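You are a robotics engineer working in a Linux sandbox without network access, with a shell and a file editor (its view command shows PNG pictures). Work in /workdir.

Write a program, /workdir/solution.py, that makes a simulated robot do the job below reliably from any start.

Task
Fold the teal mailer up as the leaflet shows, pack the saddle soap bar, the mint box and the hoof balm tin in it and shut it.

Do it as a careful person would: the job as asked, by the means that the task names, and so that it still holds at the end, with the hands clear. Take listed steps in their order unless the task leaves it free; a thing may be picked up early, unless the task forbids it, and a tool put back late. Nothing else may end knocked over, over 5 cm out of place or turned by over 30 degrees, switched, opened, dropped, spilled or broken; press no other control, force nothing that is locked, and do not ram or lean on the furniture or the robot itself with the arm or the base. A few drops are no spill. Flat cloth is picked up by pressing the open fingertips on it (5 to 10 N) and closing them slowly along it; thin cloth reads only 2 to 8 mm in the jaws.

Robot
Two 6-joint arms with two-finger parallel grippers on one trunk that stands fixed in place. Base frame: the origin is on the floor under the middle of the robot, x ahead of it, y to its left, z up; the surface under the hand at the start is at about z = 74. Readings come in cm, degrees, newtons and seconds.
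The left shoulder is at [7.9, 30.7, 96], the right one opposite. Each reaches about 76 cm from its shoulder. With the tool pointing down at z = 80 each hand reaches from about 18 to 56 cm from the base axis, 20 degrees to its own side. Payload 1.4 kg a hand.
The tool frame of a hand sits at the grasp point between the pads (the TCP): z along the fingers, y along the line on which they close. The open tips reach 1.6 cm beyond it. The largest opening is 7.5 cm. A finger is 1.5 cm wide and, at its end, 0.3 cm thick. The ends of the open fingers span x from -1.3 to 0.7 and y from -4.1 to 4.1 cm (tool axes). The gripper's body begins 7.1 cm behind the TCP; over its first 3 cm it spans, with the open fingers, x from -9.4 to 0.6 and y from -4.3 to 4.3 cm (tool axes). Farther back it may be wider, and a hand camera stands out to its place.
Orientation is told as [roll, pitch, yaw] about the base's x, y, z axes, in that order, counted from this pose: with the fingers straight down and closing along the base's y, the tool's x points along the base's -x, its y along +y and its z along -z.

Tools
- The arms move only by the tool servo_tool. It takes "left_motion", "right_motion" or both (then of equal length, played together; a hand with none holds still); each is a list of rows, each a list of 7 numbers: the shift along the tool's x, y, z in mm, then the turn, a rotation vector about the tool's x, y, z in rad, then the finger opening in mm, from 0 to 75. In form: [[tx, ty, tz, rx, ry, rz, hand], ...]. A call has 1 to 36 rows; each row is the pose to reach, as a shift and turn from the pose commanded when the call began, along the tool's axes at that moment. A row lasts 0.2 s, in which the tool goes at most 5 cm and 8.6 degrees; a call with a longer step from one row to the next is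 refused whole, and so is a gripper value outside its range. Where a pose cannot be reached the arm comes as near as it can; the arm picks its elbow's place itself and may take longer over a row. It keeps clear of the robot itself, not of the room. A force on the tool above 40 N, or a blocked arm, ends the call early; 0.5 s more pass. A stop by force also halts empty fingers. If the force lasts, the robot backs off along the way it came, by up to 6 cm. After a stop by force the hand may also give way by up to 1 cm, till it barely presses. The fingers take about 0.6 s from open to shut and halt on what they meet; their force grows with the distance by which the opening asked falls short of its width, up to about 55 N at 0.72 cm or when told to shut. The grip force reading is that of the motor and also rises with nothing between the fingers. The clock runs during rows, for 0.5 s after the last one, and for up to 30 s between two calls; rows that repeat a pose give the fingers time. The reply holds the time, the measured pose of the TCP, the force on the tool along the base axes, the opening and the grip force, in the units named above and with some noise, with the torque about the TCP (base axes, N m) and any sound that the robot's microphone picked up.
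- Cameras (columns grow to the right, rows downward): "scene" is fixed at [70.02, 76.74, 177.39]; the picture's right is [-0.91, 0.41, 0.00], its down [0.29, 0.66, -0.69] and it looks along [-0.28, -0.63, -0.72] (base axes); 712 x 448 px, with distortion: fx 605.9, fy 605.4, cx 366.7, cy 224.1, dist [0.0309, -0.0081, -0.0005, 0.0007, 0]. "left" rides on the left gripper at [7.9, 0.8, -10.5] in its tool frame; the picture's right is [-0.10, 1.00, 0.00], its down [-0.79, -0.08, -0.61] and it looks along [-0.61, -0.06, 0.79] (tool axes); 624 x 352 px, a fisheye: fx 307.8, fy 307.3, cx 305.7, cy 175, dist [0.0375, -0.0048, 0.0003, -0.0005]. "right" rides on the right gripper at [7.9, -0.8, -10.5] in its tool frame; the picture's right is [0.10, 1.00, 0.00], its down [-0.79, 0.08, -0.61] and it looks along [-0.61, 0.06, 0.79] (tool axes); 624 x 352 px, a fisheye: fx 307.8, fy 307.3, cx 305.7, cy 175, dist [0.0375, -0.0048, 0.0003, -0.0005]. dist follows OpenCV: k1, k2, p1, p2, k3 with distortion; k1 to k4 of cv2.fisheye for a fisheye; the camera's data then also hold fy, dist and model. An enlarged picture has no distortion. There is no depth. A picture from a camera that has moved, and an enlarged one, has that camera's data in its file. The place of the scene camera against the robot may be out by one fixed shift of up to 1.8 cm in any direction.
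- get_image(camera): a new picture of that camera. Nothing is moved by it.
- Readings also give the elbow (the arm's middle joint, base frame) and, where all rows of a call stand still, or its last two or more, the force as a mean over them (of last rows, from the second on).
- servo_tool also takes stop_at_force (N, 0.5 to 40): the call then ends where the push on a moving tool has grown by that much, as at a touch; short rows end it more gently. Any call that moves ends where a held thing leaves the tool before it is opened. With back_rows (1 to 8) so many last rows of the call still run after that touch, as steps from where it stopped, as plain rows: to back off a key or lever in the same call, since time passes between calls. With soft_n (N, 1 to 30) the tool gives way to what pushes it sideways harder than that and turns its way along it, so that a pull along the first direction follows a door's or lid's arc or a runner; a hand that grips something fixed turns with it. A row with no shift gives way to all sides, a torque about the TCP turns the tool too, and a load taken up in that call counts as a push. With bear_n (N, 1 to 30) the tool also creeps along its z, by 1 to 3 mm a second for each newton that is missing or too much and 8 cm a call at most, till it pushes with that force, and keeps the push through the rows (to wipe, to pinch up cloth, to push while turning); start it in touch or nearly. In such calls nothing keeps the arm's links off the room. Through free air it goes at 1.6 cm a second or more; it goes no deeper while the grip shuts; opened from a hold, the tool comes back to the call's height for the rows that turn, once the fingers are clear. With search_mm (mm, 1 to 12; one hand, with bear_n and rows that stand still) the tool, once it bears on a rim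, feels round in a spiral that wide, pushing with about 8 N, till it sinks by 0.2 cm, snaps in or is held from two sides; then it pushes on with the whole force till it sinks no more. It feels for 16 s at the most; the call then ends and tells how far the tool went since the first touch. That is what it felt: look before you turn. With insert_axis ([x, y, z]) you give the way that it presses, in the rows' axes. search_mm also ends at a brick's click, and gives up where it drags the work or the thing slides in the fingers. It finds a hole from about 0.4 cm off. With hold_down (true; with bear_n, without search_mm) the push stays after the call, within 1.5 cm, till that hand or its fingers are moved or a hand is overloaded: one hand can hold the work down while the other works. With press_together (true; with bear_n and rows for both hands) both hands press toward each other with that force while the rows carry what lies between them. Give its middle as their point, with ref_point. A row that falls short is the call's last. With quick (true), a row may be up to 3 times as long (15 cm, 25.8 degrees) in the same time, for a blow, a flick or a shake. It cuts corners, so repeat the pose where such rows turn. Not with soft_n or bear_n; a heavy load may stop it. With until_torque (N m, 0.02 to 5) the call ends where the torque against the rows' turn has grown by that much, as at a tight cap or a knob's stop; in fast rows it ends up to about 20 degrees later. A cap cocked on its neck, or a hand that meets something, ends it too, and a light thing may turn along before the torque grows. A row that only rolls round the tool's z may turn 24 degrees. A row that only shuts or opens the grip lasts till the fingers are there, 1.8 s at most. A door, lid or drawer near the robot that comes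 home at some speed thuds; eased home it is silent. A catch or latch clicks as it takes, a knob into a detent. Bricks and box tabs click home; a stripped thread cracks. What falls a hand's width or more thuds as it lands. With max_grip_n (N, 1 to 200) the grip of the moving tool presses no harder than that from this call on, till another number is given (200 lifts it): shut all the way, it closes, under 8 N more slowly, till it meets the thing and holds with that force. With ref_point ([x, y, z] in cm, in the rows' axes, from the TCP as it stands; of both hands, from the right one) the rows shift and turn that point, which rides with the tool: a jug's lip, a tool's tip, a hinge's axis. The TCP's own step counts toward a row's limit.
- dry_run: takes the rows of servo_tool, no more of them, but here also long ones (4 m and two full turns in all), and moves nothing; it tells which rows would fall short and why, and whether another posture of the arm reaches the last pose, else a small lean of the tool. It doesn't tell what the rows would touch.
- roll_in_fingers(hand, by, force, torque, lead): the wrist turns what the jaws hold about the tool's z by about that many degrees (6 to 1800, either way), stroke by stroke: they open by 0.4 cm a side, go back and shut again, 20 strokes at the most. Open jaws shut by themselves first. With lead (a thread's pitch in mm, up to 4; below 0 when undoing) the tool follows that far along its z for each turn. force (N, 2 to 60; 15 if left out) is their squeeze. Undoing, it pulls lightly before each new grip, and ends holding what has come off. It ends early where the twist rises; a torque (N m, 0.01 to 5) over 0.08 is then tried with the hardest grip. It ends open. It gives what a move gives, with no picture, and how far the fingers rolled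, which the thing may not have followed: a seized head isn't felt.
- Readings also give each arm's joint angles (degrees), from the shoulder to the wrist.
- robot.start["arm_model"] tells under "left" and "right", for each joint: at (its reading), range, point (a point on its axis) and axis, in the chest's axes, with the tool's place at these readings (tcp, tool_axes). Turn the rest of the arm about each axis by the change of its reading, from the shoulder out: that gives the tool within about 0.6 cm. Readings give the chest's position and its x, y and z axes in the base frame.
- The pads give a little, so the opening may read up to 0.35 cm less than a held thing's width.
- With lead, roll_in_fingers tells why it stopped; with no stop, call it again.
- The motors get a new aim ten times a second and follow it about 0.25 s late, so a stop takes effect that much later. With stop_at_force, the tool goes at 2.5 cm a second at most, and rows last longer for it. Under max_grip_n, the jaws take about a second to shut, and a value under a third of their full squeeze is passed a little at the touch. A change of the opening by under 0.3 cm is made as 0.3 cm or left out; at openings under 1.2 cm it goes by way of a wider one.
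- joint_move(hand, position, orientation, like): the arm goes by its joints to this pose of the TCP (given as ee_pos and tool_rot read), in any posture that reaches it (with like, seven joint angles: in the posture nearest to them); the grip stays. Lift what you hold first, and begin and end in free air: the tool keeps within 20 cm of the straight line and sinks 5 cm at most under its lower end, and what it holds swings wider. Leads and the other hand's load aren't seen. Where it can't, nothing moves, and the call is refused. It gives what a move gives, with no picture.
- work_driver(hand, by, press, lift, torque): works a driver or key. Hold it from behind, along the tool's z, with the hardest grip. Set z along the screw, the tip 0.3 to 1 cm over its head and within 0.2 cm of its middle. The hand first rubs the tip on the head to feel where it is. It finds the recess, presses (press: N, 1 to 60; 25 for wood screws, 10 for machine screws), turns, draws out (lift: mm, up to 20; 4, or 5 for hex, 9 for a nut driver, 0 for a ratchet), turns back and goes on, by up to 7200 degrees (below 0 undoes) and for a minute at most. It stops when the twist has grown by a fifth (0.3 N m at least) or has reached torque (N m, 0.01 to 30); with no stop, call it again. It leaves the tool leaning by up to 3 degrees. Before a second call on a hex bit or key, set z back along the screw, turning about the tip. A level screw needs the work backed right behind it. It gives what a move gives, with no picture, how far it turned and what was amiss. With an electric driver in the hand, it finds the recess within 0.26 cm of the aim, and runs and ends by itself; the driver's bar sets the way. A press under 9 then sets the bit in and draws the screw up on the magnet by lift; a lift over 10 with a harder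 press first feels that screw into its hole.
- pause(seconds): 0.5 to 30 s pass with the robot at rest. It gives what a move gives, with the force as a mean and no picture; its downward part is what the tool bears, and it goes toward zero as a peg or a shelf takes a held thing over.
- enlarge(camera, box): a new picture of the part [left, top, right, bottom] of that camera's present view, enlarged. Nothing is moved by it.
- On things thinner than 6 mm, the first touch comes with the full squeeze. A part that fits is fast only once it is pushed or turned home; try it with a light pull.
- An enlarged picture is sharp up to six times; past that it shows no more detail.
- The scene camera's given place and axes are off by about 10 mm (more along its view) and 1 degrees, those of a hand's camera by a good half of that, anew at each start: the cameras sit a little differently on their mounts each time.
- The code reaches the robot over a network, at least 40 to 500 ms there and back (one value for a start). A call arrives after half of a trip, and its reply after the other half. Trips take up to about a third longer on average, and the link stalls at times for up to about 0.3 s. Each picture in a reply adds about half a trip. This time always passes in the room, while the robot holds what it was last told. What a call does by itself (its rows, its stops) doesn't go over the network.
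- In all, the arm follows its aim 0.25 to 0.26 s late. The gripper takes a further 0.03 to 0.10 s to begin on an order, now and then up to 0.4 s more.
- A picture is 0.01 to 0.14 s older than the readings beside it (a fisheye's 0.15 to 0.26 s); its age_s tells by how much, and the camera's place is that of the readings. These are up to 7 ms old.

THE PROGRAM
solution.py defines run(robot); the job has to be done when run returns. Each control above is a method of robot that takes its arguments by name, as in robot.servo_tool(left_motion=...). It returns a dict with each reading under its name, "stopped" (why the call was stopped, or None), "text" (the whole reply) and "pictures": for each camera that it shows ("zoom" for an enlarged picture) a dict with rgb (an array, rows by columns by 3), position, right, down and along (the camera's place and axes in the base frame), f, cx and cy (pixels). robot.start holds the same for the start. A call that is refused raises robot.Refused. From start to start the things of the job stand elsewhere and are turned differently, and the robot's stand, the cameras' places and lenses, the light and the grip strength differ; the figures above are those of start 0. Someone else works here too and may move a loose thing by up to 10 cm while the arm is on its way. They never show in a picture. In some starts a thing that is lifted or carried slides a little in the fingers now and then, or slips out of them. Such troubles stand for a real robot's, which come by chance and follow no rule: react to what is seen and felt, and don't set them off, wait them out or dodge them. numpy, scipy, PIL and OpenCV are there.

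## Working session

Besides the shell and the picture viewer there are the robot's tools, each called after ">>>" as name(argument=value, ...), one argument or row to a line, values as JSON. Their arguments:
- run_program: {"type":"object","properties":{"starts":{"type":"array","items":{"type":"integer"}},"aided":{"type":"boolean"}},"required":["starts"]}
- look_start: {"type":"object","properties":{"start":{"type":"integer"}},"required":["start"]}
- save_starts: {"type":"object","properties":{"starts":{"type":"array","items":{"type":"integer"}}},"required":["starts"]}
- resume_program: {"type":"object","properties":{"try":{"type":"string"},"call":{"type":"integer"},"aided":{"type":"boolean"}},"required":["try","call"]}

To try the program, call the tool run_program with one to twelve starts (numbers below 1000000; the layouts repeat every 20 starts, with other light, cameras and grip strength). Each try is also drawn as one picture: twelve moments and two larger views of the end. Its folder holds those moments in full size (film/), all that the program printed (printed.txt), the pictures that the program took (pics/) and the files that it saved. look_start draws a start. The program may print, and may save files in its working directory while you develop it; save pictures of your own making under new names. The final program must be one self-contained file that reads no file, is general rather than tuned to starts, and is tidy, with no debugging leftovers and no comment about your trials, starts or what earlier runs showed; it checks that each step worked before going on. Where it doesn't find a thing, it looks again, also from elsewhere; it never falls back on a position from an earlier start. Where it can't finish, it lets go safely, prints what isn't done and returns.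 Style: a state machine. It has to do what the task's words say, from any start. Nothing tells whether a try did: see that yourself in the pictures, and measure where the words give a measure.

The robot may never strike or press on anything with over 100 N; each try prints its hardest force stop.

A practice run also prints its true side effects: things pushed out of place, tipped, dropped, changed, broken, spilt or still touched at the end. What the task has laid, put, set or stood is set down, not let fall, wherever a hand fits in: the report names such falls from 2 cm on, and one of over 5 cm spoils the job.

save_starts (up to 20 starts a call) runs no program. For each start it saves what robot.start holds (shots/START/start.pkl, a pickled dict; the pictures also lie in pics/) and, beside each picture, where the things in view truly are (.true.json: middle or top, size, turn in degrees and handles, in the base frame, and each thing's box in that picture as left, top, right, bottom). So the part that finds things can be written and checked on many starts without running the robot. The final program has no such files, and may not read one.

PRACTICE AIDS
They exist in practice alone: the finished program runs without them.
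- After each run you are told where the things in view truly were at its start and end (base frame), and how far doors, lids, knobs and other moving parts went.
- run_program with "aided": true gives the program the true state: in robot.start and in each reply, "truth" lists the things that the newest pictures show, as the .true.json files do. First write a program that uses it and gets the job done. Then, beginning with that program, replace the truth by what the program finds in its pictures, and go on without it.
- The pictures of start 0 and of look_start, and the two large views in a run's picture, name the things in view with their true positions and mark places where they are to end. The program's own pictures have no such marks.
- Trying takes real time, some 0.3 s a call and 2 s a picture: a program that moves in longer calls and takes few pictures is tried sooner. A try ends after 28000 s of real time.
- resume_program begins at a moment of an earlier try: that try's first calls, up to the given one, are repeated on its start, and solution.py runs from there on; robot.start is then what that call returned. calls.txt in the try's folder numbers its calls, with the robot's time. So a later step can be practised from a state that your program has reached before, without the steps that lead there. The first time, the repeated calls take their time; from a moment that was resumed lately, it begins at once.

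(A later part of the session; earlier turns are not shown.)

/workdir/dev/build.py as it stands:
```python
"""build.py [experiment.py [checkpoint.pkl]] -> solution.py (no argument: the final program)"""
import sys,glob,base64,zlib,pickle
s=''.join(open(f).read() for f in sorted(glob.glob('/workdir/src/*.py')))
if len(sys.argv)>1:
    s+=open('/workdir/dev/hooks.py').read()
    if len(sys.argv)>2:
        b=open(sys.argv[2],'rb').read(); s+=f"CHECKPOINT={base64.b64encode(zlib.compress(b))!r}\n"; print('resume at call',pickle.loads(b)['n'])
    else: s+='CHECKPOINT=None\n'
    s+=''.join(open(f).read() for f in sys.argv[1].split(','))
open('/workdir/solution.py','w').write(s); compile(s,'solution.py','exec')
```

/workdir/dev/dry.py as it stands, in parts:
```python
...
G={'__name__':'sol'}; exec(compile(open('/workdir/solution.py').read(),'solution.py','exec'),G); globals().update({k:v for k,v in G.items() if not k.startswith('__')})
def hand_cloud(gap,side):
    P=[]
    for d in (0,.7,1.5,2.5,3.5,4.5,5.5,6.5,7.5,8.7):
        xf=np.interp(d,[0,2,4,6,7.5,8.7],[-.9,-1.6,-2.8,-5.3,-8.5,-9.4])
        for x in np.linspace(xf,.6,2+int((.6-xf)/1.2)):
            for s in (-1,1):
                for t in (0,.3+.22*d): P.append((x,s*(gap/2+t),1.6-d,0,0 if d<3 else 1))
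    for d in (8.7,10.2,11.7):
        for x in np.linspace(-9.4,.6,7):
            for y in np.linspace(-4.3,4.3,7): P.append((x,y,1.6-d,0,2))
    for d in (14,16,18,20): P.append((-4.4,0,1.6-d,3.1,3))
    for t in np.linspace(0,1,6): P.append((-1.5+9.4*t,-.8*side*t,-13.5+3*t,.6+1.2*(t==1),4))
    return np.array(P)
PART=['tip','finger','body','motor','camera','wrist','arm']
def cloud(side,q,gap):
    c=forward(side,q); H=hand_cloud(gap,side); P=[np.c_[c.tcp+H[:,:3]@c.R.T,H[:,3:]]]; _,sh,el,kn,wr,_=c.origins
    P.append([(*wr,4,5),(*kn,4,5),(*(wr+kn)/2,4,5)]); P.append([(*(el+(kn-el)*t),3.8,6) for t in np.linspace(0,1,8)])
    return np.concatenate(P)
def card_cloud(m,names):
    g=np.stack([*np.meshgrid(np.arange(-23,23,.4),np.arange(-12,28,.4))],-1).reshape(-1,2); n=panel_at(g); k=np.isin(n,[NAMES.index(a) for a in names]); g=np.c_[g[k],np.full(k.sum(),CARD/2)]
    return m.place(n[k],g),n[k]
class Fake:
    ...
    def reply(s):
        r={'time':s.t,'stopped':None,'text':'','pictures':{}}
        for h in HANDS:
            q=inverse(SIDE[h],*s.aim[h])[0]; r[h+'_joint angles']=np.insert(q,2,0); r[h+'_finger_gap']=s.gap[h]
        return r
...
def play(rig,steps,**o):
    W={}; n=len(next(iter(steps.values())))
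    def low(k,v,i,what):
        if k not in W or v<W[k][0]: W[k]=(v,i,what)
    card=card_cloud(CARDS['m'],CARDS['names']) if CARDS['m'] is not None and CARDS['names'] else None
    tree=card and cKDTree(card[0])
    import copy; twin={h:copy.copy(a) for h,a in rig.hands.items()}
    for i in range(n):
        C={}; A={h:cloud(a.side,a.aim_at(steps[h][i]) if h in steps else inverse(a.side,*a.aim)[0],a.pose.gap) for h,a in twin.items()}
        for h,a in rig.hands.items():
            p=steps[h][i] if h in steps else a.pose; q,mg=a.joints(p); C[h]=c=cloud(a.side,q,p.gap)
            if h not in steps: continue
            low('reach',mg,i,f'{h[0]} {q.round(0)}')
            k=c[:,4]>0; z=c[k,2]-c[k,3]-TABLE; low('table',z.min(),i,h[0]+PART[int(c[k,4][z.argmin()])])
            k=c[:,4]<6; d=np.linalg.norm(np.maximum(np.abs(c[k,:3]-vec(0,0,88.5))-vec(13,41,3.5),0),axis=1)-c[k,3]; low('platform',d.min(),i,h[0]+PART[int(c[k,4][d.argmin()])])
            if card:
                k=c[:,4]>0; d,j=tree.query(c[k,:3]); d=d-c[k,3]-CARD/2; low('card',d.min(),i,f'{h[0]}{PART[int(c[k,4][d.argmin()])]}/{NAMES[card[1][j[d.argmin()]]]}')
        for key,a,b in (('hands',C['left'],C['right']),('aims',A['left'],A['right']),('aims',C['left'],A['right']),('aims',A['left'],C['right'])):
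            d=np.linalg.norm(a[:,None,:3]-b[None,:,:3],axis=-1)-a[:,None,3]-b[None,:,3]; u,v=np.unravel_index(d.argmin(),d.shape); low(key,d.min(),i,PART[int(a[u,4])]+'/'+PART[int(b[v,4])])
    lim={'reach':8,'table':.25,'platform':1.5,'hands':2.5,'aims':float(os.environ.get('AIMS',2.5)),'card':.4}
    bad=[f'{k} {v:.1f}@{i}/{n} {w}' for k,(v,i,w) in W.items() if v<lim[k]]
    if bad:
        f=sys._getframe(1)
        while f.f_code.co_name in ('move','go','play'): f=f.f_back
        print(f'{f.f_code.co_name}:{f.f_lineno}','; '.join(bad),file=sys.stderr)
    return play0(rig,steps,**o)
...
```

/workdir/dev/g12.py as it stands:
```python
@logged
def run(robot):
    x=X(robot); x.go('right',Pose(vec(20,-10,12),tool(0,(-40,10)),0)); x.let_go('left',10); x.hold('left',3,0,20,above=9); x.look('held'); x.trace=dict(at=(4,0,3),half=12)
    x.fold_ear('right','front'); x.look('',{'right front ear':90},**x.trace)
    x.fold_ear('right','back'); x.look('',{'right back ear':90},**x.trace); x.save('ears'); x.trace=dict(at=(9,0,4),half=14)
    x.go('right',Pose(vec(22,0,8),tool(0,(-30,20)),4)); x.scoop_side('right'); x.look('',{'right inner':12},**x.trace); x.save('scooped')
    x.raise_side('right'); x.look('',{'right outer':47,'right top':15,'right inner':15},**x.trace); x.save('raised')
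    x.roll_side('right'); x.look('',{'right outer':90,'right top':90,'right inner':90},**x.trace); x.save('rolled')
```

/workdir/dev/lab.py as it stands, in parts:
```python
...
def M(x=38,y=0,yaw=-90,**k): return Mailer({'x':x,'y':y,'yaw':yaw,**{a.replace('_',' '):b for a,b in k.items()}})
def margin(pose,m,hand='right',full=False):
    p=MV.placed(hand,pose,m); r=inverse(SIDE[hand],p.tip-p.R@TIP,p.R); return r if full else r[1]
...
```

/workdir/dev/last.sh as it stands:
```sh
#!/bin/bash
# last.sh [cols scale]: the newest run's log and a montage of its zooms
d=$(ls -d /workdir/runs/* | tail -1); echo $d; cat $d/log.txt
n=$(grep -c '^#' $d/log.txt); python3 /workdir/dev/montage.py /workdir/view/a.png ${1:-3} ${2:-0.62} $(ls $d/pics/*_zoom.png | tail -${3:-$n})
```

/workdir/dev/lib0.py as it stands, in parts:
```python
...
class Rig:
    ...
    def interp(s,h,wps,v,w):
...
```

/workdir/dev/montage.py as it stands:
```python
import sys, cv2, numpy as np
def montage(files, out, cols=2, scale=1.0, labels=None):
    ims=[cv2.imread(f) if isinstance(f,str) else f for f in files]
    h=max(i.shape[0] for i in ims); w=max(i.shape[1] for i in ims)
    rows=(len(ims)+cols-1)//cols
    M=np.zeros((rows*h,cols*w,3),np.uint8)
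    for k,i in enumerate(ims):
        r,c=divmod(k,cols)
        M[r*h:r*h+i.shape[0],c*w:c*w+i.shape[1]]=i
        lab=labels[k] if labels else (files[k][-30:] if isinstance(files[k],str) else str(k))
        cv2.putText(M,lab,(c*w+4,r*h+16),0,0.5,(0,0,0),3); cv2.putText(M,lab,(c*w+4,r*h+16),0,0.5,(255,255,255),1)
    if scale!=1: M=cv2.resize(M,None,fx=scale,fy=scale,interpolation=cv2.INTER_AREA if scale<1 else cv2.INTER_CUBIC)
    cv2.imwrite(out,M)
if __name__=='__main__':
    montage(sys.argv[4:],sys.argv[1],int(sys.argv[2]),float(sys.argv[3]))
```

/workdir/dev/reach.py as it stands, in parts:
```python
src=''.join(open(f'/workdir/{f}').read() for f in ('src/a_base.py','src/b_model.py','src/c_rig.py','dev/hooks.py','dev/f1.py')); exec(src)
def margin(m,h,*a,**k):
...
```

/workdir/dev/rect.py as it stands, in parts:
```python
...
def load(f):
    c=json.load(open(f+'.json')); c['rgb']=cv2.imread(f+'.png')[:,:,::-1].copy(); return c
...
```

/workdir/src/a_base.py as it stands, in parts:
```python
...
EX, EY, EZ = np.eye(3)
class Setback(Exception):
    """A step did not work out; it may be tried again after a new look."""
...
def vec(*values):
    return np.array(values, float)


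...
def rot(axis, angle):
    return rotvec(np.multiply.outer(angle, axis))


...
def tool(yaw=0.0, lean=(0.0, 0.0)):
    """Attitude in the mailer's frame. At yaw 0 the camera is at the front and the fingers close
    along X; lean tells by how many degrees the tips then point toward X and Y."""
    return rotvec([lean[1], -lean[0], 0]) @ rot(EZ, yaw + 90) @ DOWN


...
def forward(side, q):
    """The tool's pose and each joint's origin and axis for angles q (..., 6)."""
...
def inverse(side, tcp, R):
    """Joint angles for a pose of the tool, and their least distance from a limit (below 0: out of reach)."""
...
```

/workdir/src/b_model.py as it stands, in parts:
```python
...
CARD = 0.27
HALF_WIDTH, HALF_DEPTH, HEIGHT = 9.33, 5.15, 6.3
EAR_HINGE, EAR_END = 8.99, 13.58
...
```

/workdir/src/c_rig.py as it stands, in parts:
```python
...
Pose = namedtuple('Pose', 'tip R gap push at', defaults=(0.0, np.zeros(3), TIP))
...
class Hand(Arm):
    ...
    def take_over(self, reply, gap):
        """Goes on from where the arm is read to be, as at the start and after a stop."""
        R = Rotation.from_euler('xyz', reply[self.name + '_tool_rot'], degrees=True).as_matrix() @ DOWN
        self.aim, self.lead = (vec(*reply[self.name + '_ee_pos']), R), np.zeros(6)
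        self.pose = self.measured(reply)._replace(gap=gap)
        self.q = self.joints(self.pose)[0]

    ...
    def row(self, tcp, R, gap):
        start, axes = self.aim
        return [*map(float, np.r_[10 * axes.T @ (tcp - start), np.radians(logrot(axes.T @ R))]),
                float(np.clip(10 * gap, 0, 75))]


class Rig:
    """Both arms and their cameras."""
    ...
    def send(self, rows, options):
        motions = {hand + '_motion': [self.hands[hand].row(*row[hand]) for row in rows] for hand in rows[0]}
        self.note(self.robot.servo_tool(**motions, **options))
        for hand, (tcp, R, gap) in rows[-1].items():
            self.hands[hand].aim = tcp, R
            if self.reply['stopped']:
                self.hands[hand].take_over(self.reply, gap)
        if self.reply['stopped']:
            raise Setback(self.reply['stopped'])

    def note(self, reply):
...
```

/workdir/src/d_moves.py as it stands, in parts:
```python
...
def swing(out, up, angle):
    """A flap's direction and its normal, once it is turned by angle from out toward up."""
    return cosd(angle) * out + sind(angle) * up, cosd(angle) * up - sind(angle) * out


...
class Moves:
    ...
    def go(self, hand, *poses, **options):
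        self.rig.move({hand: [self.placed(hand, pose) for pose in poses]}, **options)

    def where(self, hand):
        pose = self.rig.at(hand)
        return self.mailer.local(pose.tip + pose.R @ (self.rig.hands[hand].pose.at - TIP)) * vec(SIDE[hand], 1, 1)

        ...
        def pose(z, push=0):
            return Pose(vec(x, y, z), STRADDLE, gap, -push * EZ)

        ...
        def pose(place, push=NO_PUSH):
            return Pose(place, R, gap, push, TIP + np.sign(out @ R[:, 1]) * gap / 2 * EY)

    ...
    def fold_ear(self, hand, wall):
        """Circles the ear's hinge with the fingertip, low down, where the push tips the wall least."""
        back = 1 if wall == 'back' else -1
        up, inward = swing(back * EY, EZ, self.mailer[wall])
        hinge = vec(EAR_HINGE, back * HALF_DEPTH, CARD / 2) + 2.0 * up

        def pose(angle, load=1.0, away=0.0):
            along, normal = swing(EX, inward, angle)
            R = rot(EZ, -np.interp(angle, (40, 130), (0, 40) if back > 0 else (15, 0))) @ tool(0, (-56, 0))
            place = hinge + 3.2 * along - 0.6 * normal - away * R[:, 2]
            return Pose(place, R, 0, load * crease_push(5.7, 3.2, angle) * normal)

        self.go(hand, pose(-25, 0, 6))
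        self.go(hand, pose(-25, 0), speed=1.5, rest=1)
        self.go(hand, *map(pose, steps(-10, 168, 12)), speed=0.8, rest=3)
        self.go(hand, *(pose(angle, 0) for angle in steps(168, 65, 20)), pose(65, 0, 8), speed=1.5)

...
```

```bash
cd /workdir; dev/last.sh 4 0.55
```

```text
/workdir/runs/033_start7
#100 t215 held M(37.6,-0.1,-89) tilt0 front=76 back=73 tuck~-2 lfe=-1 lbe=-1 lw=-1 rfe=-1 rbe=-1 rw~15 ? tuck
   ! 102 None ["right hand out of reach, approached as far as the arm can: row 1 (row 1: the arm would meet the robot's body; short by 1.5 cm and 2.0 degrees)"]
#104 t223 r[10.2 -8.1  6.1] e[ 4.3 -3.7  3.7] g0.0 M(37.6,-0.1,-89) tilt0 front=76 back=73 tuck~-2 lfe=-1 lbe=-1 lw~-1 rfe=-1 rbe~-1 rw~15 ? tuck
#106 t226  M(37.6,-0.1,-89) tilt0 front=76 back=73 tuck~-2 lfe=-1 lbe=-1 lw=-1 rfe=-1 rbe~-1 rw~15 ? tuck
#110 t236 r[10.6  2.7  5.9] e[ 4.6 -1.9  3.4] g0.0 M(37.6,-0.1,-89) tilt0 front=76 back=73 tuck~-2 lfe=-1 lbe=-1 lw~-1 rfe=-1 rbe=-1 rw=15 ? lid,tuck
#112 t241  M(37.6,-0.1,-89) tilt0 front=76 back=73 tuck~-2 lfe=-1 lbe=-1 lw=-1 rfe~-1 rbe~-1 rw=15 ? tuck
saved ears call 112
#116 t248 r[27.3 -3.3  2.7] e[ 4.4 -3.3  2.5] g4.0 M(37.6,-0.1,-89) tilt0 front=76 back=73 tuck~-2 lfe=-1 lbe=-1 lw=-1 rfe~-1 rbe~-1 rw~15 ? tuck
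#118 t252 r[23.3 -3.1  6. ] e[ 1.  -3.1  3.3] g4.0 M(37.6,-0.1,-89) tilt0 front=76 back=73 tuck~-2 lfe=-1 lbe=-1 lw~-1 rfe=-1 rbe~-1 rw~15 ? tuck
#120 t260 r[21.9 -3.5 10.7] e[ 2.8 -3.5  2.6] g4.0 M(37.6,-0.2,-89) tilt0 front=76 back=73 tuck~-2 lfe=-1 lbe=-1 lw=-1 rfe=-1 rbe~-1 rw~15 ? tuck
#122 t263  M(37.6,-0.2,-89) tilt0 front=76 back=73 tuck~-2 lfe=-1 lbe=-1 lw=-1 rfe=-1 rbe~-1 rw~15 ? tuck
saved scooped call 122
#125 t268 r[28.2 -2.2  3. ] e[ 4.5 -2.2  2.7] g7.2 M(37.6,-0.2,-89) tilt0 front=76 back=73 tuck~-2 lfe=-1 lbe=-1 lw=-1 rfe~-1 rbe~-1 rw~15 ? tuck
#127 t271 r[23.9 -3.3  3.2] e[ 3.8 -3.3  2.9] g7.2 M(37.6,-0.2,-89) tilt0 front=76 back=73 tuck~-2 lfe=-1 lbe=-1 lw=-1 rfe=-1 rbe~-1 rw~15 ? tuck
#129 t278 r[10.3 -2.9 11.9] e[ 4.5 -2.9  2.8] g7.2 M(37.6,-0.2,-89) tilt0 front=76 back=73 tuck~-2 lfe=-1 lbe=-1 lw=-1 rfe=-1 rbe~-1 rw=15 ? tuck
#131 t281  M(37.6,-0.2,-89) tilt0 front=76 back=73 tuck~-2 lfe=-1 lbe=-1 lw=-1 rfe=-1 rbe=-1 rw~15 ? tuck
saved raised call 131
#134 t287 r[10.1 -2.7 12.1] e[ 4.5 -2.7  2.9] g7.2 M(37.6,-0.2,-89) tilt0 front=76 back=73 tuck~-2 lfe=-1 lbe=-1 lw~-1 rfe=-1 rbe=-1 rw=15 ? lid,tuck
#136 t290 r[ 8.2 -2.5  9.2] e[ 2.8 -2.5  4.6] g4.7 M(37.6,-0.2,-89) tilt0 front=76 back=73 tuck~-2 lfe=-1 lbe=-1 lw~-1 rfe=-1 rbe=-1 rw=15 ? lid,tuck
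#138 t293 r[ 9.9 -2.   6.9] e[ 1.9 -2.   4.3] g1.5 M(37.6,-0.2,-89) tilt0 front=76 back=73 tuck~-2 lfe=-1 lbe=-1 lw~-1 rfe=-1 rbe=-1 rw=15 ? lid,tuck
#140 t295 r[10.2 -2.   6.7] e[ 1.7 -2.   4.2] g0.8 M(37.6,-0.2,-89) tilt0 front=76 back=73 tuck~-2 lfe=-1 lbe=-1 lw~-1 rfe=-1 rbe=-1 rw=15 ? lid,tuck
#142 t298  M(37.6,-0.2,-89) tilt0 front=76 back=73 tuck~-2 lfe=-1 lbe=-1 lw=-1 rfe=-1 rbe=-1 rw=15 ? tuck
saved rolled call 142
```

View /workdir/view/a.png

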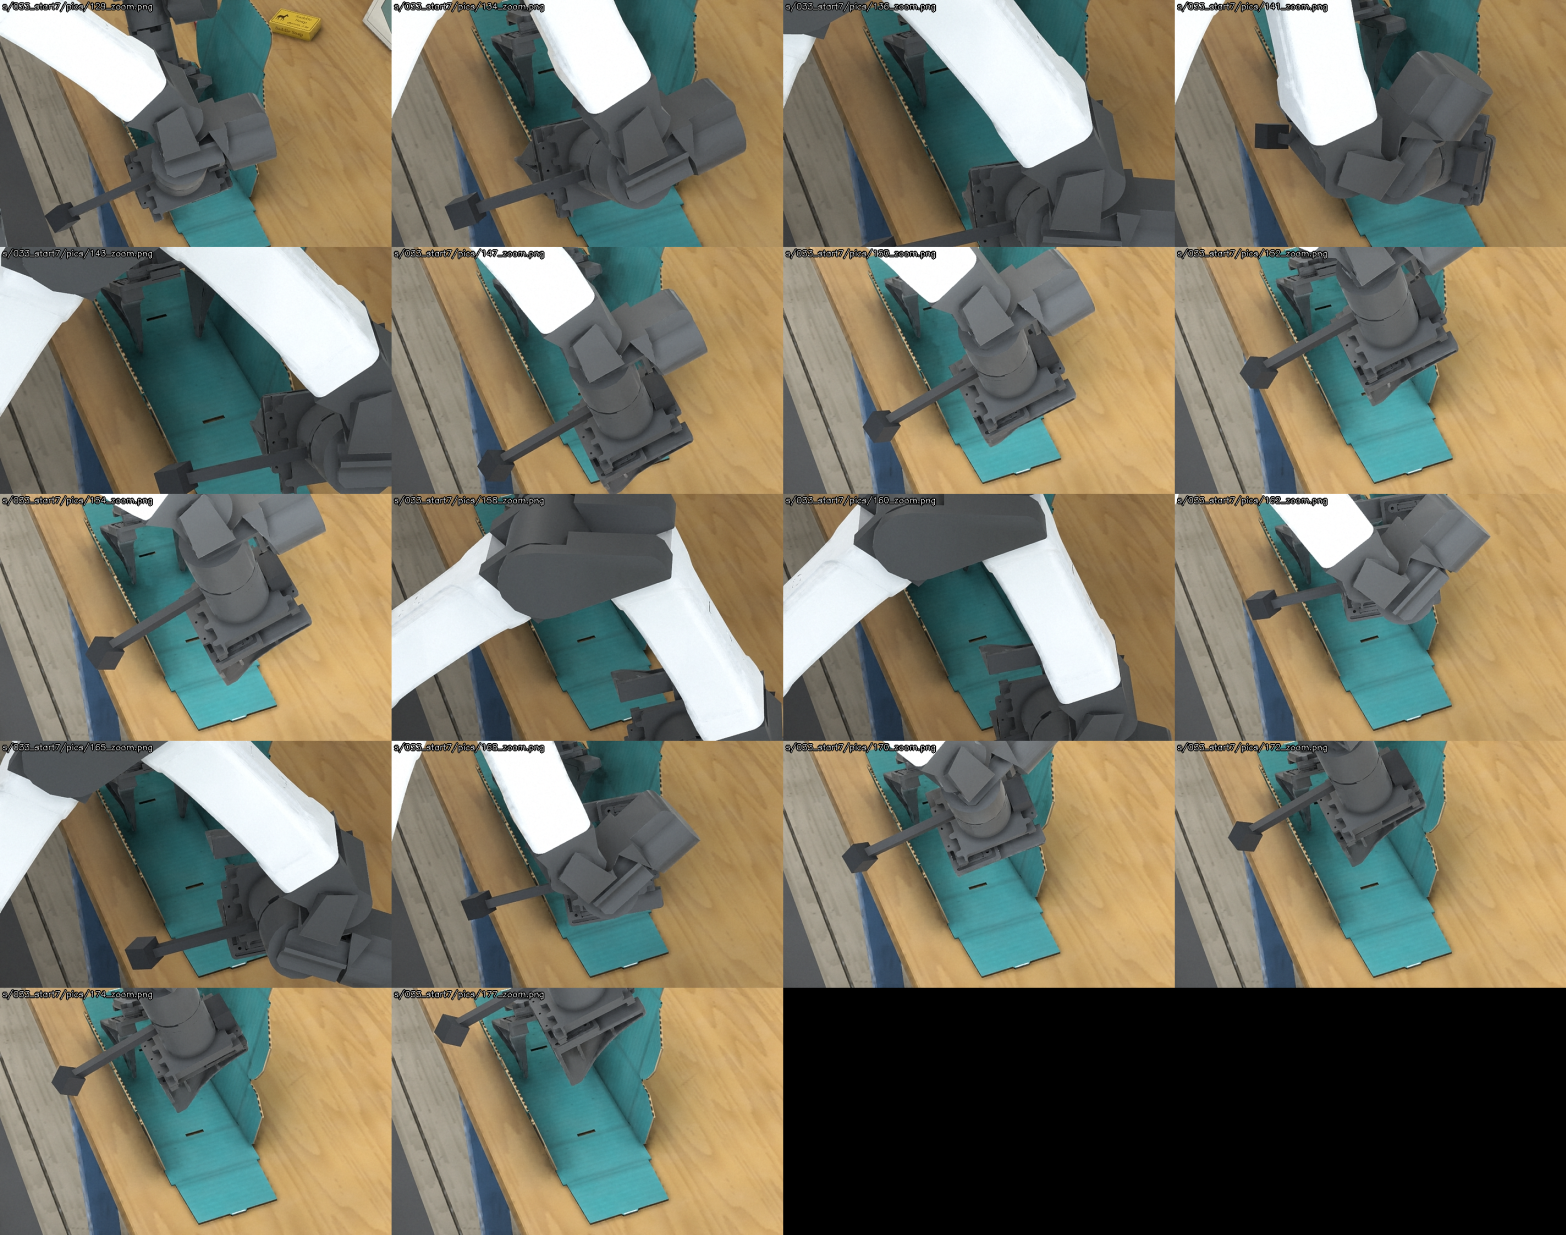

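```bash
cd /workdir; sed -n 100,104p runs/033_start7/calls.txt | cut -c1-400; cat > /tmp/t.py <<'EOF'
exec(open('/workdir/dev/lab.py').read())
m=M(37.6,-0.1,-89,front=76)
up,inward=swing(-EY,EZ,76); hinge=vec(EAR_HINGE,-HALF_DEPTH,CARD/2)+2*up
along,normal=swing(EX,inward,-25); R=rot(EZ,-15)@tool(0,(-56,0))
for away in (6,3,0):
    p=Pose(hinge+3.2*along-.6*normal-away*R[:,2],R,0); q,mg=margin(p,m,full=True); c=forward(1,q); print(q.round(0),c.origins.round(1).tolist(),c.tcp, c.tcp+c.R@vec(7.9,-.8,-10.5))
EOF
python3 /tmp/t.py; python3 -c "
from PIL import Image
im=Image.open('/workdir/runs/033_start7/film.png'); print(im.size)"; ls runs/033_start7/film | head -20
```

```text
100 215.1 s enlarge
101 217.0 s servo_tool
102 217.9 s servo_tool
103 222.7 s servo_tool
104 222.9 s enlarge
[ -6.  25. 147.  -4.  35.  14.] [[6.0, -30.0, 96.0], [8.0, -30.2, 96.0], [19.1, -31.3, 119.9], [28.2, -32.3, 96.4], [29.7, -32.4, 89.2], [29.7, -32.4, 89.2]] [ 28.81 -17.98  79.87] [ 18.93 -24.95  85.08]
[ -0.  30. 148. -18.  36.  24.] [[6.0, -30.0, 96.0], [8.0, -30.0, 96.0], [21.3, -30.0, 118.8], [27.8, -30.0, 94.5], [30.3, -30.0, 87.5], [30.3, -30.0, 87.5]] [ 29.41 -15.57  78.19] [ 19.53 -22.53  83.4 ]
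[  6.  36. 148. -31.  39.  32.] [[6.0, -30.0, 96.0], [8.0, -29.8, 96.0], [23.5, -28.3, 117.3], [27.7, -27.9, 92.4], [30.9, -27.6, 85.8], [30.9, -27.6, 85.8]] [ 30.01 -13.15  76.51] [ 20.13 -20.12  81.72]
(1280, 1000)
00_105s.png
01_119s.png
02_128s.png
03_146s.png
04_164s.png
05_175s.png
06_197s.png
07_208s.png
08_236s.png
09_266s.png
10_281s.png
11_298s.png
```

View /workdir/start0/pics/000_scene.png

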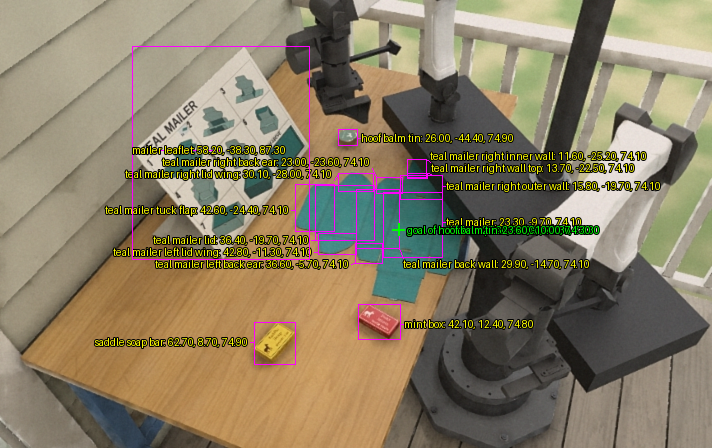

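```bash
cd /workdir; cat > dev/k1.py <<'EOF'
@logged
def run(robot):
    rig=Rig(robot); a=rig.hands['right']; W=rot(EZ,-90); out=[]
    for yaw,lean,y,z in [(yw,ln,y,z) for yw in (0,45,90,-45) for ln in ((0,0),(-55,0),(-30,20),(0,30),(-45,35)) for y,z in ((-15,77),(-15,82),(-5,77),(-25,77),(-15,88))]:
        R=W@tool(yaw,lean); xs=np.arange(44,8,-1.)
        rows=[a.row(vec(x,y,z),R,0) for x in xs]
        try: t=robot.dry_run(right_motion=rows)['text']
        except robot.Refused as e: t='REF '+str(e)
        out.append((yaw,lean,y,z,t))
    pickle.dump(out,open('dry.pkl','wb'))
    for o in out[:6]: print(o)
EOF
python3 dev/build.py dev/k1.py
```

```text
(no output)
```

>>> run_program(
  starts=[7],
)

```text
start 7: the program ran to its end; ended at 26 s after 100 calls; force stops 0; side effects: none; picture: runs/034_start7/film.png
truly, at the start (base frame, cm): teal mailer middle [38.3, -1.0, 74.1], turned -90.0 degrees; saddle soap bar middle [64.7, 21.2, 74.9], turned -48.0 degrees; teal mailer inside top [38.7, -1.0, 74.3], turned -90.0 degrees; mint box middle [52.5, 30.1, 74.8], turned 78.0 degrees; hoof balm tin middle [36.5, -51.7, 74.9], turned 162.0 degrees; teal mailer right front ear middle [30.0, -12.2, 74.1], turned to -0.0 degrees (shut 90.0, open 0.0); teal mailer right outer wall middle [38.2, -13.5, 74.1], turned to -0.0 degrees (shut 90.0, open 0.0); teal mailer right wall top middle [38.2, -17.0, 74.1], turned to -0.0 degrees (shut 90.0, open 0.0); teal mailer left front ear middle [30.2, 10.3, 74.1], turned to -0.0 degrees (shut 90.0, open 0.0); teal mailer front wall middle [30.0, -1.0, 74.1], turned to 0.0 degrees (shut 90.0, open 0.0); teal mailer right inner wall middle [38.2, -20.4, 74.1], turned to -0.0 degrees (shut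 90.0, open 0.0); teal mailer left outer wall middle [38.3, 11.5, 74.1], turned to -0.0 degrees (shut 90.0, open 0.0); teal mailer left wall top middle [38.3, 15.0, 74.1], turned to -0.0 degrees (shut 90.0, open 0.0); teal mailer left inner wall middle [38.4, 18.4, 74.1], turned to -0.0 degrees (shut 90.0, open 0.0); teal mailer right back ear middle [46.4, -12.3, 74.1], turned to 0.0 degrees (shut 90.0, open 0.0); teal mailer left back ear middle [46.5, 10.2, 74.1], turned to 0.0 degrees (shut 90.0, open 0.0)
truly, at the end (base frame, cm): teal mailer middle [38.3, -1.0, 74.1], turned -90.0 degrees; saddle soap bar middle [64.7, 21.2, 74.9], turned -48.0 degrees; teal mailer inside top [38.7, -1.0, 74.3], turned -90.0 degrees; mint box middle [52.5, 30.1, 74.8], turned 78.0 degrees; hoof balm tin middle [36.5, -51.7, 74.9], turned 162.0 degrees; teal mailer right front ear middle [30.0, -12.2, 74.1], turned to -0.0 degrees (shut 90.0, open 0.0); teal mailer right outer wall middle [38.2, -13.5, 74.1], turned to -0.0 degrees (shut 90.0, open 0.0); teal mailer right wall top middle [38.2, -17.0, 74.1], turned to -0.0 degrees (shut 90.0, open 0.0); teal mailer left front ear middle [30.2, 10.3, 74.1], turned to -0.0 degrees (shut 90.0, open 0.0); teal mailer front wall middle [30.0, -1.0, 74.1], turned to 0.0 degrees (shut 90.0, open 0.0); teal mailer right inner wall middle [38.2, -20.4, 74.1], turned to -0.0 degrees (shut 90.0, open 0.0); teal mailer left outer wall middle [38.3, 11.5, 74.1], turned to -0.0 degrees (shut 90.0, open 0.0); teal mailer left wall top middle [38.3, 15.0, 74.1], turned to -0.0 degrees (shut 90.0, open 0.0); teal mailer left inner wall middle [38.4, 18.4, 74.1], turned to -0.0 degrees (shut 90.0, open 0.0); teal mailer right back ear middle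 [46.4, -12.3, 74.1], turned to 0.0 degrees (shut 90.0, open 0.0); teal mailer left back ear middle [46.5, 10.2, 74.1], turned to 0.0 degrees (shut 90.0, open 0.0)
truly, parts that move: teal mailer right front ear turns from 90 (shut) to 0 (open) degrees: -0 at the start, -0 to -0 on the way, -0 at the end; teal mailer right outer wall turns from 90 (shut) to 0 (open) degrees: -0 at the start, -0 to -0 on the way, -0 at the end; teal mailer right wall top turns from 90 (shut) to 0 (open) degrees: -0 at the start, -0 to -0 on the way, -0 at the end; teal mailer left front ear turns from 90 (shut) to 0 (open) degrees: -0 at the start, -0 to -0 on the way, -0 at the end; teal mailer front wall turns from 90 (shut) to 0 (open) degrees: 0 at the start, 0 to 0 on the way, 0 at the end; teal mailer right inner wall turns from 90 (shut) to 0 (open) degrees: -0 at the start, -0 to -0 on the way, -0 at the end; teal mailer left outer wall turns from 90 (shut) to 0 (open) degrees: -0 at the start, -0 to -0 on the way, -0 at the end; teal mailer left wall top turns from 90 (shut) to 0 (open) degrees: -0 at the start, -0 to -0 on the way, -0 at the end
```

```bash
cd /workdir; d=$(ls -d runs/* | tail -1); cut -c1-900 $d/log.txt
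```

```text
(0, (0, 0), -15, 77, "right hand would fall short: row 29, 30, 31, 32, 33, 34, 35, 36 (row 29: the arm would meet the robot's body; short by 1.2 cm and 0.0 degrees; no clear posture reaches the last pose from here)")
(0, (0, 0), -15, 82, "right hand would fall short: row 29, 30, 31, 32, 33, 34, 35, 36 (row 29: the arm would meet the robot's body; short by 1.1 cm and 0.0 degrees; no clear posture reaches the last pose from here)")
(0, (0, 0), -5, 77, "right hand would fall short: row 29, 30, 31, 32, 33, 34, 35, 36 (row 29: the arm would meet the robot's body; short by 1.2 cm and 0.0 degrees; no clear posture reaches the last pose from here)")
(0, (0, 0), -25, 77, "right hand would fall short: row 26, 27, 28, 29, 30, 31, 32, 33, 34, 35, 36 (row 26: the arm would meet the robot's body; short by 0.7 cm and 0.0 degrees; no clear posture reaches the last pose from here)")
(0, (0, 0), -15, 88, 'every row is in reach')
(0, (-55, 0), -15, 77, "right hand would fall short: row 19, 20, 21, 22, 23, 24, 25, 26, 27, 28, 29, 30, 31, 32, 33, 34, 35, 36 (row 19: the arm would meet the robot's body; short by 0.6 cm and 0.0 degrees; no clear posture reaches the last pose from here)")
```

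```bash
cd /workdir; cat > /tmp/t.py <<'EOF'
import pickle,re
exec(open('/workdir/dev/lab.py').read())
W=rot(EZ,-90); D=[]
for yaw,lean,y,z,t in pickle.load(open('runs/034_start7/dry.pkl','rb')):
    g=re.search(r"\(row (\d+): ([^;]*); short by ([\d.]+) cm and ([\d.]+)",t)
    if not g: continue
    R=W@tool(yaw,lean); x=45-int(g[1])+float(g[3]); q,mg=inverse(1,vec(x,y,z),R); c=forward(1,q); cam=c.tcp+R@vec(7.9,-.8,-10.5)
    if 'body' in g[2]:
        D.append((q,x)); 
        if len(D)%2: print(yaw,lean,y,z,f'x{x:.1f} r{g[4]} mg{mg:.0f} cam',cam.round(1),'kn',c.origins[3].round(1),'wr',c.origins[4].round(1))
pickle.dump(D,open('/tmp/D.pkl','wb')); print(len(D))
EOF
python3 /tmp/t.py
```

```text
0 (0, 0) -15 77 x17.2 r0.0 mg27 cam [  9.3 -15.8  87.5] kn [ 21.6 -15.  101. ] wr [ 21.6 -15.   93.6]
0 (0, 0) -5 77 x17.2 r0.0 mg47 cam [ 9.3 -5.8 87.5] kn [ 21.6  -5.  101. ] wr [21.6 -5.  93.6]
0 (-55, 0) -15 77 x26.6 r0.0 mg33 cam [ 18.7 -24.1  82.4] kn [ 30.4 -28.7  93.9] wr [ 31.  -28.6  86.5]
0 (-55, 0) -5 77 x26.6 r0.0 mg31 cam [ 18.7 -14.1  82.4] kn [ 27.6 -20.2  92.9] wr [ 31.  -18.6  86.5]
0 (-55, 0) -15 88 x20.5 r0.0 mg23 cam [ 12.6 -24.1  93.4] kn [ 24.1 -28.7 104.9] wr [ 24.9 -28.6  97.5]
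0 (-30, 20) -15 82 x22.8 r0.0 mg11 cam [ 12.  -20.1  87.5] kn [ 18.  -25.  103.2] wr [ 21.5 -23.5  96.9]
0 (-30, 20) -25 77 x30.2 r0.0 mg25 cam [ 19.4 -30.1  82.5] kn [ 26.8 -33.2  99. ] wr [ 28.9 -33.5  91.9]
0 (0, 30) -15 77 x31.4 r0.0 mg29 cam [ 19.3 -15.8  82.1] kn [ 24.3 -16.8 100.3] wr [ 26.9 -15.   93.6]
0 (0, 30) -5 77 x31.4 r0.0 mg48 cam [19.3 -5.8 82.1] kn [ 25.2  -7.  100.5] wr [26.9 -5.  93.6]
0 (-45, 35) -15 77 x30.9 r0.0 mg10 cam [ 19.1 -20.8  78.1] kn [ 20.5 -27.8  93.3] wr [ 26.  -27.   88.3]
0 (-45, 35) -5 77 x30.9 r0.0 mg18 cam [ 19.1 -10.8  78.1] kn [ 20.9 -20.3  92.5] wr [ 26.  -17.   88.3]
0 (-45, 35) -15 88 x23.6 r0.0 mg3 cam [ 11.8 -20.8  89.1] kn [ 13.1 -28.3 104.1] wr [ 18.7 -27.   99.3]
45 (0, 0) -15 82 x20.8 r0.0 mg40 cam [ 15.8 -21.2  92.5] kn [ 23.9 -11.9 106. ] wr [ 23.9 -11.9  98.6]
45 (-55, 0) -15 77 x22.9 r0.0 mg19 cam [ 17.9 -27.1  78. ] kn [ 24.4 -27.1  96.3] wr [ 26.  -26.8  89.1]
45 (-55, 0) -5 77 x23.0 r0.0 mg21 cam [ 18.  -17.1  78. ] kn [ 22.3 -19.3  94.9] wr [ 26.1 -16.8  89.1]
45 (-55, 0) -15 88 x17.4 r0.0 mg16 cam [ 12.4 -27.1  89. ] kn [ 18.4 -27.3 107.2] wr [ 20.5 -26.8 100.1]
45 (-30, 20) -15 82 x26.2 r0.0 mg17 cam [ 18.6 -25.   85.8] kn [ 19.9 -22.6 104.2] wr [ 23.4 -20.7  98. ]
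45 (-30, 20) -25 77 x26.6 r0.0 mg12 cam [ 19.  -35.   80.8] kn [ 21.2 -30.6  99.9] wr [ 23.8 -30.7  93. ]
45 (0, 30) -15 77 x28.8 r0.0 mg28 cam [ 19.2 -21.2  83.6] kn [ 21.3 -13.9  99.8] wr [ 23.2 -11.9  93. ]
45 (0, 30) -25 77 x28.8 r0.0 mg13 cam [ 19.2 -31.2  83.6] kn [ 20.1 -23.4  99.5] wr [ 23.2 -21.9  93. ]
45 (-45, 35) -15 82 x27.4 r0.0 mg-0 cam [ 19.2 -25.2  81.1] kn [ 15.2 -26.5  99.2] wr [ 20.7 -24.5  94.7]
45 (-45, 35) -15 88 x21.2 r0.0 mg1 cam [ 13.  -25.2  87.1] kn [  9.4 -27.8 104.9] wr [ 14.5 -24.5 100.7]
90 (0, 0) -15 82 x22.0 r0.0 mg40 cam [ 22.8 -22.9  92.5] kn [ 22.  -10.6 106. ] wr [ 22.  -10.6  98.6]
90 (-55, 0) -15 77 x22.7 r0.0 mg10 cam [ 23.5 -28.1  76.6] kn [ 20.5 -26.6  97.2] wr [ 22.7 -26.1  90.1]
90 (-55, 0) -5 77 x22.7 r0.0 mg14 cam [ 23.5 -18.1  76.6] kn [ 18.9 -19.3  95.6] wr [ 22.7 -16.1  90.1]
90 (-30, 20) -15 77 x25.4 r0.0 mg7 cam [ 23.4 -27.1  81.9] kn [ 16.3 -21.9  98.7] wr [ 19.6 -19.3  92.6]
90 (-30, 20) -5 77 x25.4 r0.0 mg23 cam [ 23.4 -17.1  81.9] kn [ 17.2 -13.   98.6] wr [19.6 -9.3 92.6]
90 (-30, 20) -15 88 x20.0 r0.0 mg16 cam [ 18.  -27.1  92.9] kn [ 11.5 -22.8 109.6] wr [ 14.2 -19.3 103.6]
90 (0, 30) -15 82 x25.4 r0.0 mg26 cam [ 20.8 -22.9  91.5] kn [ 16.1 -12.4 103.5] wr [ 17.1 -10.6  96.4]
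90 (0, 30) -15 88 x20.2 r0.0 mg31 cam [ 15.6 -22.9  97.5] kn [ 11.5 -11.8 109.7] wr [ 11.9 -10.6 102.4]
90 (-45, 35) -15 88 x21.7 r0.0 mg-1 cam [ 18.7 -27.8  88.9] kn [  8.1 -27.6 104. ] wr [ 12.2 -22.9 100. ]
-45 (0, 0) -15 82 x20.8 r0.0 mg31 cam [ 14.6 -10.   92.5] kn [ 23.9 -18.1 106. ] wr [ 23.9 -18.1  98.6]
-45 (0, 0) -25 77 x21.2 r0.0 mg20 cam [ 15.  -20.   87.5] kn [ 24.3 -28.1 101. ] wr [ 24.3 -28.1  93.6]
-45 (-55, 0) -15 77 x20.0 r0.0 mg17 cam [ 13.8 -20.7  87.1] kn [ 23.4 -30.4  91.4] wr [ 23.1 -30.4  84. ]
-45 (-55, 0) -5 77 x20.0 r0.0 mg14 cam [ 13.8 -10.7  87.1] kn [ 19.4 -22.5  90.1] wr [ 23.1 -20.4  84. ]
-45 (-55, 0) -15 88 x19.9 r0.0 mg19 cam [ 13.7 -20.7  98.1] kn [ 23.3 -30.4 102.4] wr [ 23.  -30.4  95. ]
-45 (-30, 20) -15 82 x22.7 r0.0 mg5 cam [ 13.  -15.2  90.9] kn [ 17.  -27.  101.4] wr [ 20.5 -26.1  94.9]
-45 (-30, 20) -25 77 x27.6 r0.0 mg19 cam [ 17.9 -25.2  85.9] kn [ 24.  -35.7  97.2] wr [ 25.4 -36.1  89.9]
-45 (0, 30) -15 77 x30.0 r0.0 mg20 cam [ 19.4 -10.   83. ] kn [ 21.7 -19.9  99.6] wr [ 24.4 -18.1  93. ]
-45 (0, 30) -5 77 x30.0 r0.0 mg27 cam [19.4  0.  83. ] kn [ 22.7 -10.1  99.9] wr [24.4 -8.1 93. ]
-45 (0, 30) -15 88 x19.0 r0.0 mg19 cam [  8.4 -10.   94. ] kn [ 12.2 -19.9 111. ] wr [ 13.4 -18.1 104. ]
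-45 (-45, 35) -5 77 x31.1 r0.0 mg10 cam [19.5 -7.  82.9] kn [ 20.5 -21.9  89.9] wr [ 25.8 -18.9  85.6]
84
```

```bash
cd /workdir; cat > /tmp/t.py <<'EOF'
import pickle,re
exec(open('/workdir/dev/lab.py').read())
src=open('/workdir/dev/dry.py').read(); exec(src[src.index('def hand_cloud'):src.index('def card_cloud')])
D=pickle.load(open('/tmp/D.pkl','rb')); C=[cloud(1,q,7.5) for q,x in D]
def res(p,show=False):
    o=[]
    for c in C:
        c=c[c[:,4]<6]; r=c[:,3]+p[3]*(c[:,3]>1.7)*(c[:,4]==4)
        d=np.linalg.norm(np.maximum(np.abs(c[:,:3]-vec(0,0,(p[1]+p[2])/2))-vec(p[0],41,(p[1]-p[2])/2),0),axis=1)-r
        d2=np.hypot(np.maximum(np.hypot(c[:,0]-6,c[:,1]+30)-p[5],0),np.maximum(c[:,2]-98,0))-r
        d=np.minimum(d,d2); o.append(d.min()-p[4])
        if show: print(f'{o[-1]:.1f}{PART[int(c[d.argmin(),4])][:3]}',end=' ')
    return np.array(o)
r=least_squares(res,[15,83,76,.3,1.5,5],loss='soft_l1',f_scale=.3); print(r.x); res(r.x,True)
EOF
python3 /tmp/t.py
```

```text
[ 20.97 133.3   -5.93  12.08 -13.88  42.81]
-0.0cam -0.0cam -0.0cam -0.0cam -0.0cam -0.0cam -0.0cam -0.0cam -0.0cam -0.0cam -0.0cam -0.0cam -0.0cam -0.0cam -0.0cam -0.0cam -0.0cam -0.0cam -0.0cam -0.0cam -0.0cam -0.0cam -0.0cam -0.0cam -0.0cam -0.0cam -0.0cam -0.0cam -0.0cam -0.0cam -0.0cam -0.0cam -0.0cam -0.0cam -0.0cam -0.0cam -0.0cam -0.0cam -0.0cam -0.0cam -0.0cam -0.0cam -0.0cam -0.0cam -0.0cam -0.0cam -0.0cam -0.0cam -0.0cam -0.0cam -0.0cam -0.0cam -0.0cam -0.0cam -0.0cam -0.0cam -0.0cam -0.0cam -0.0cam -0.0cam -0.0cam -0.0cam -0.0cam -0.0cam -0.0cam -0.0cam -0.0cam -0.0cam -0.0cam -0.0cam -0.0cam -0.0cam -0.0cam -0.0cam -0.0cam -0.0cam -0.0cam -0.0cam -0.0cam -0.0cam -0.0cam -0.0cam -0.0cam -0.0cam 
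```

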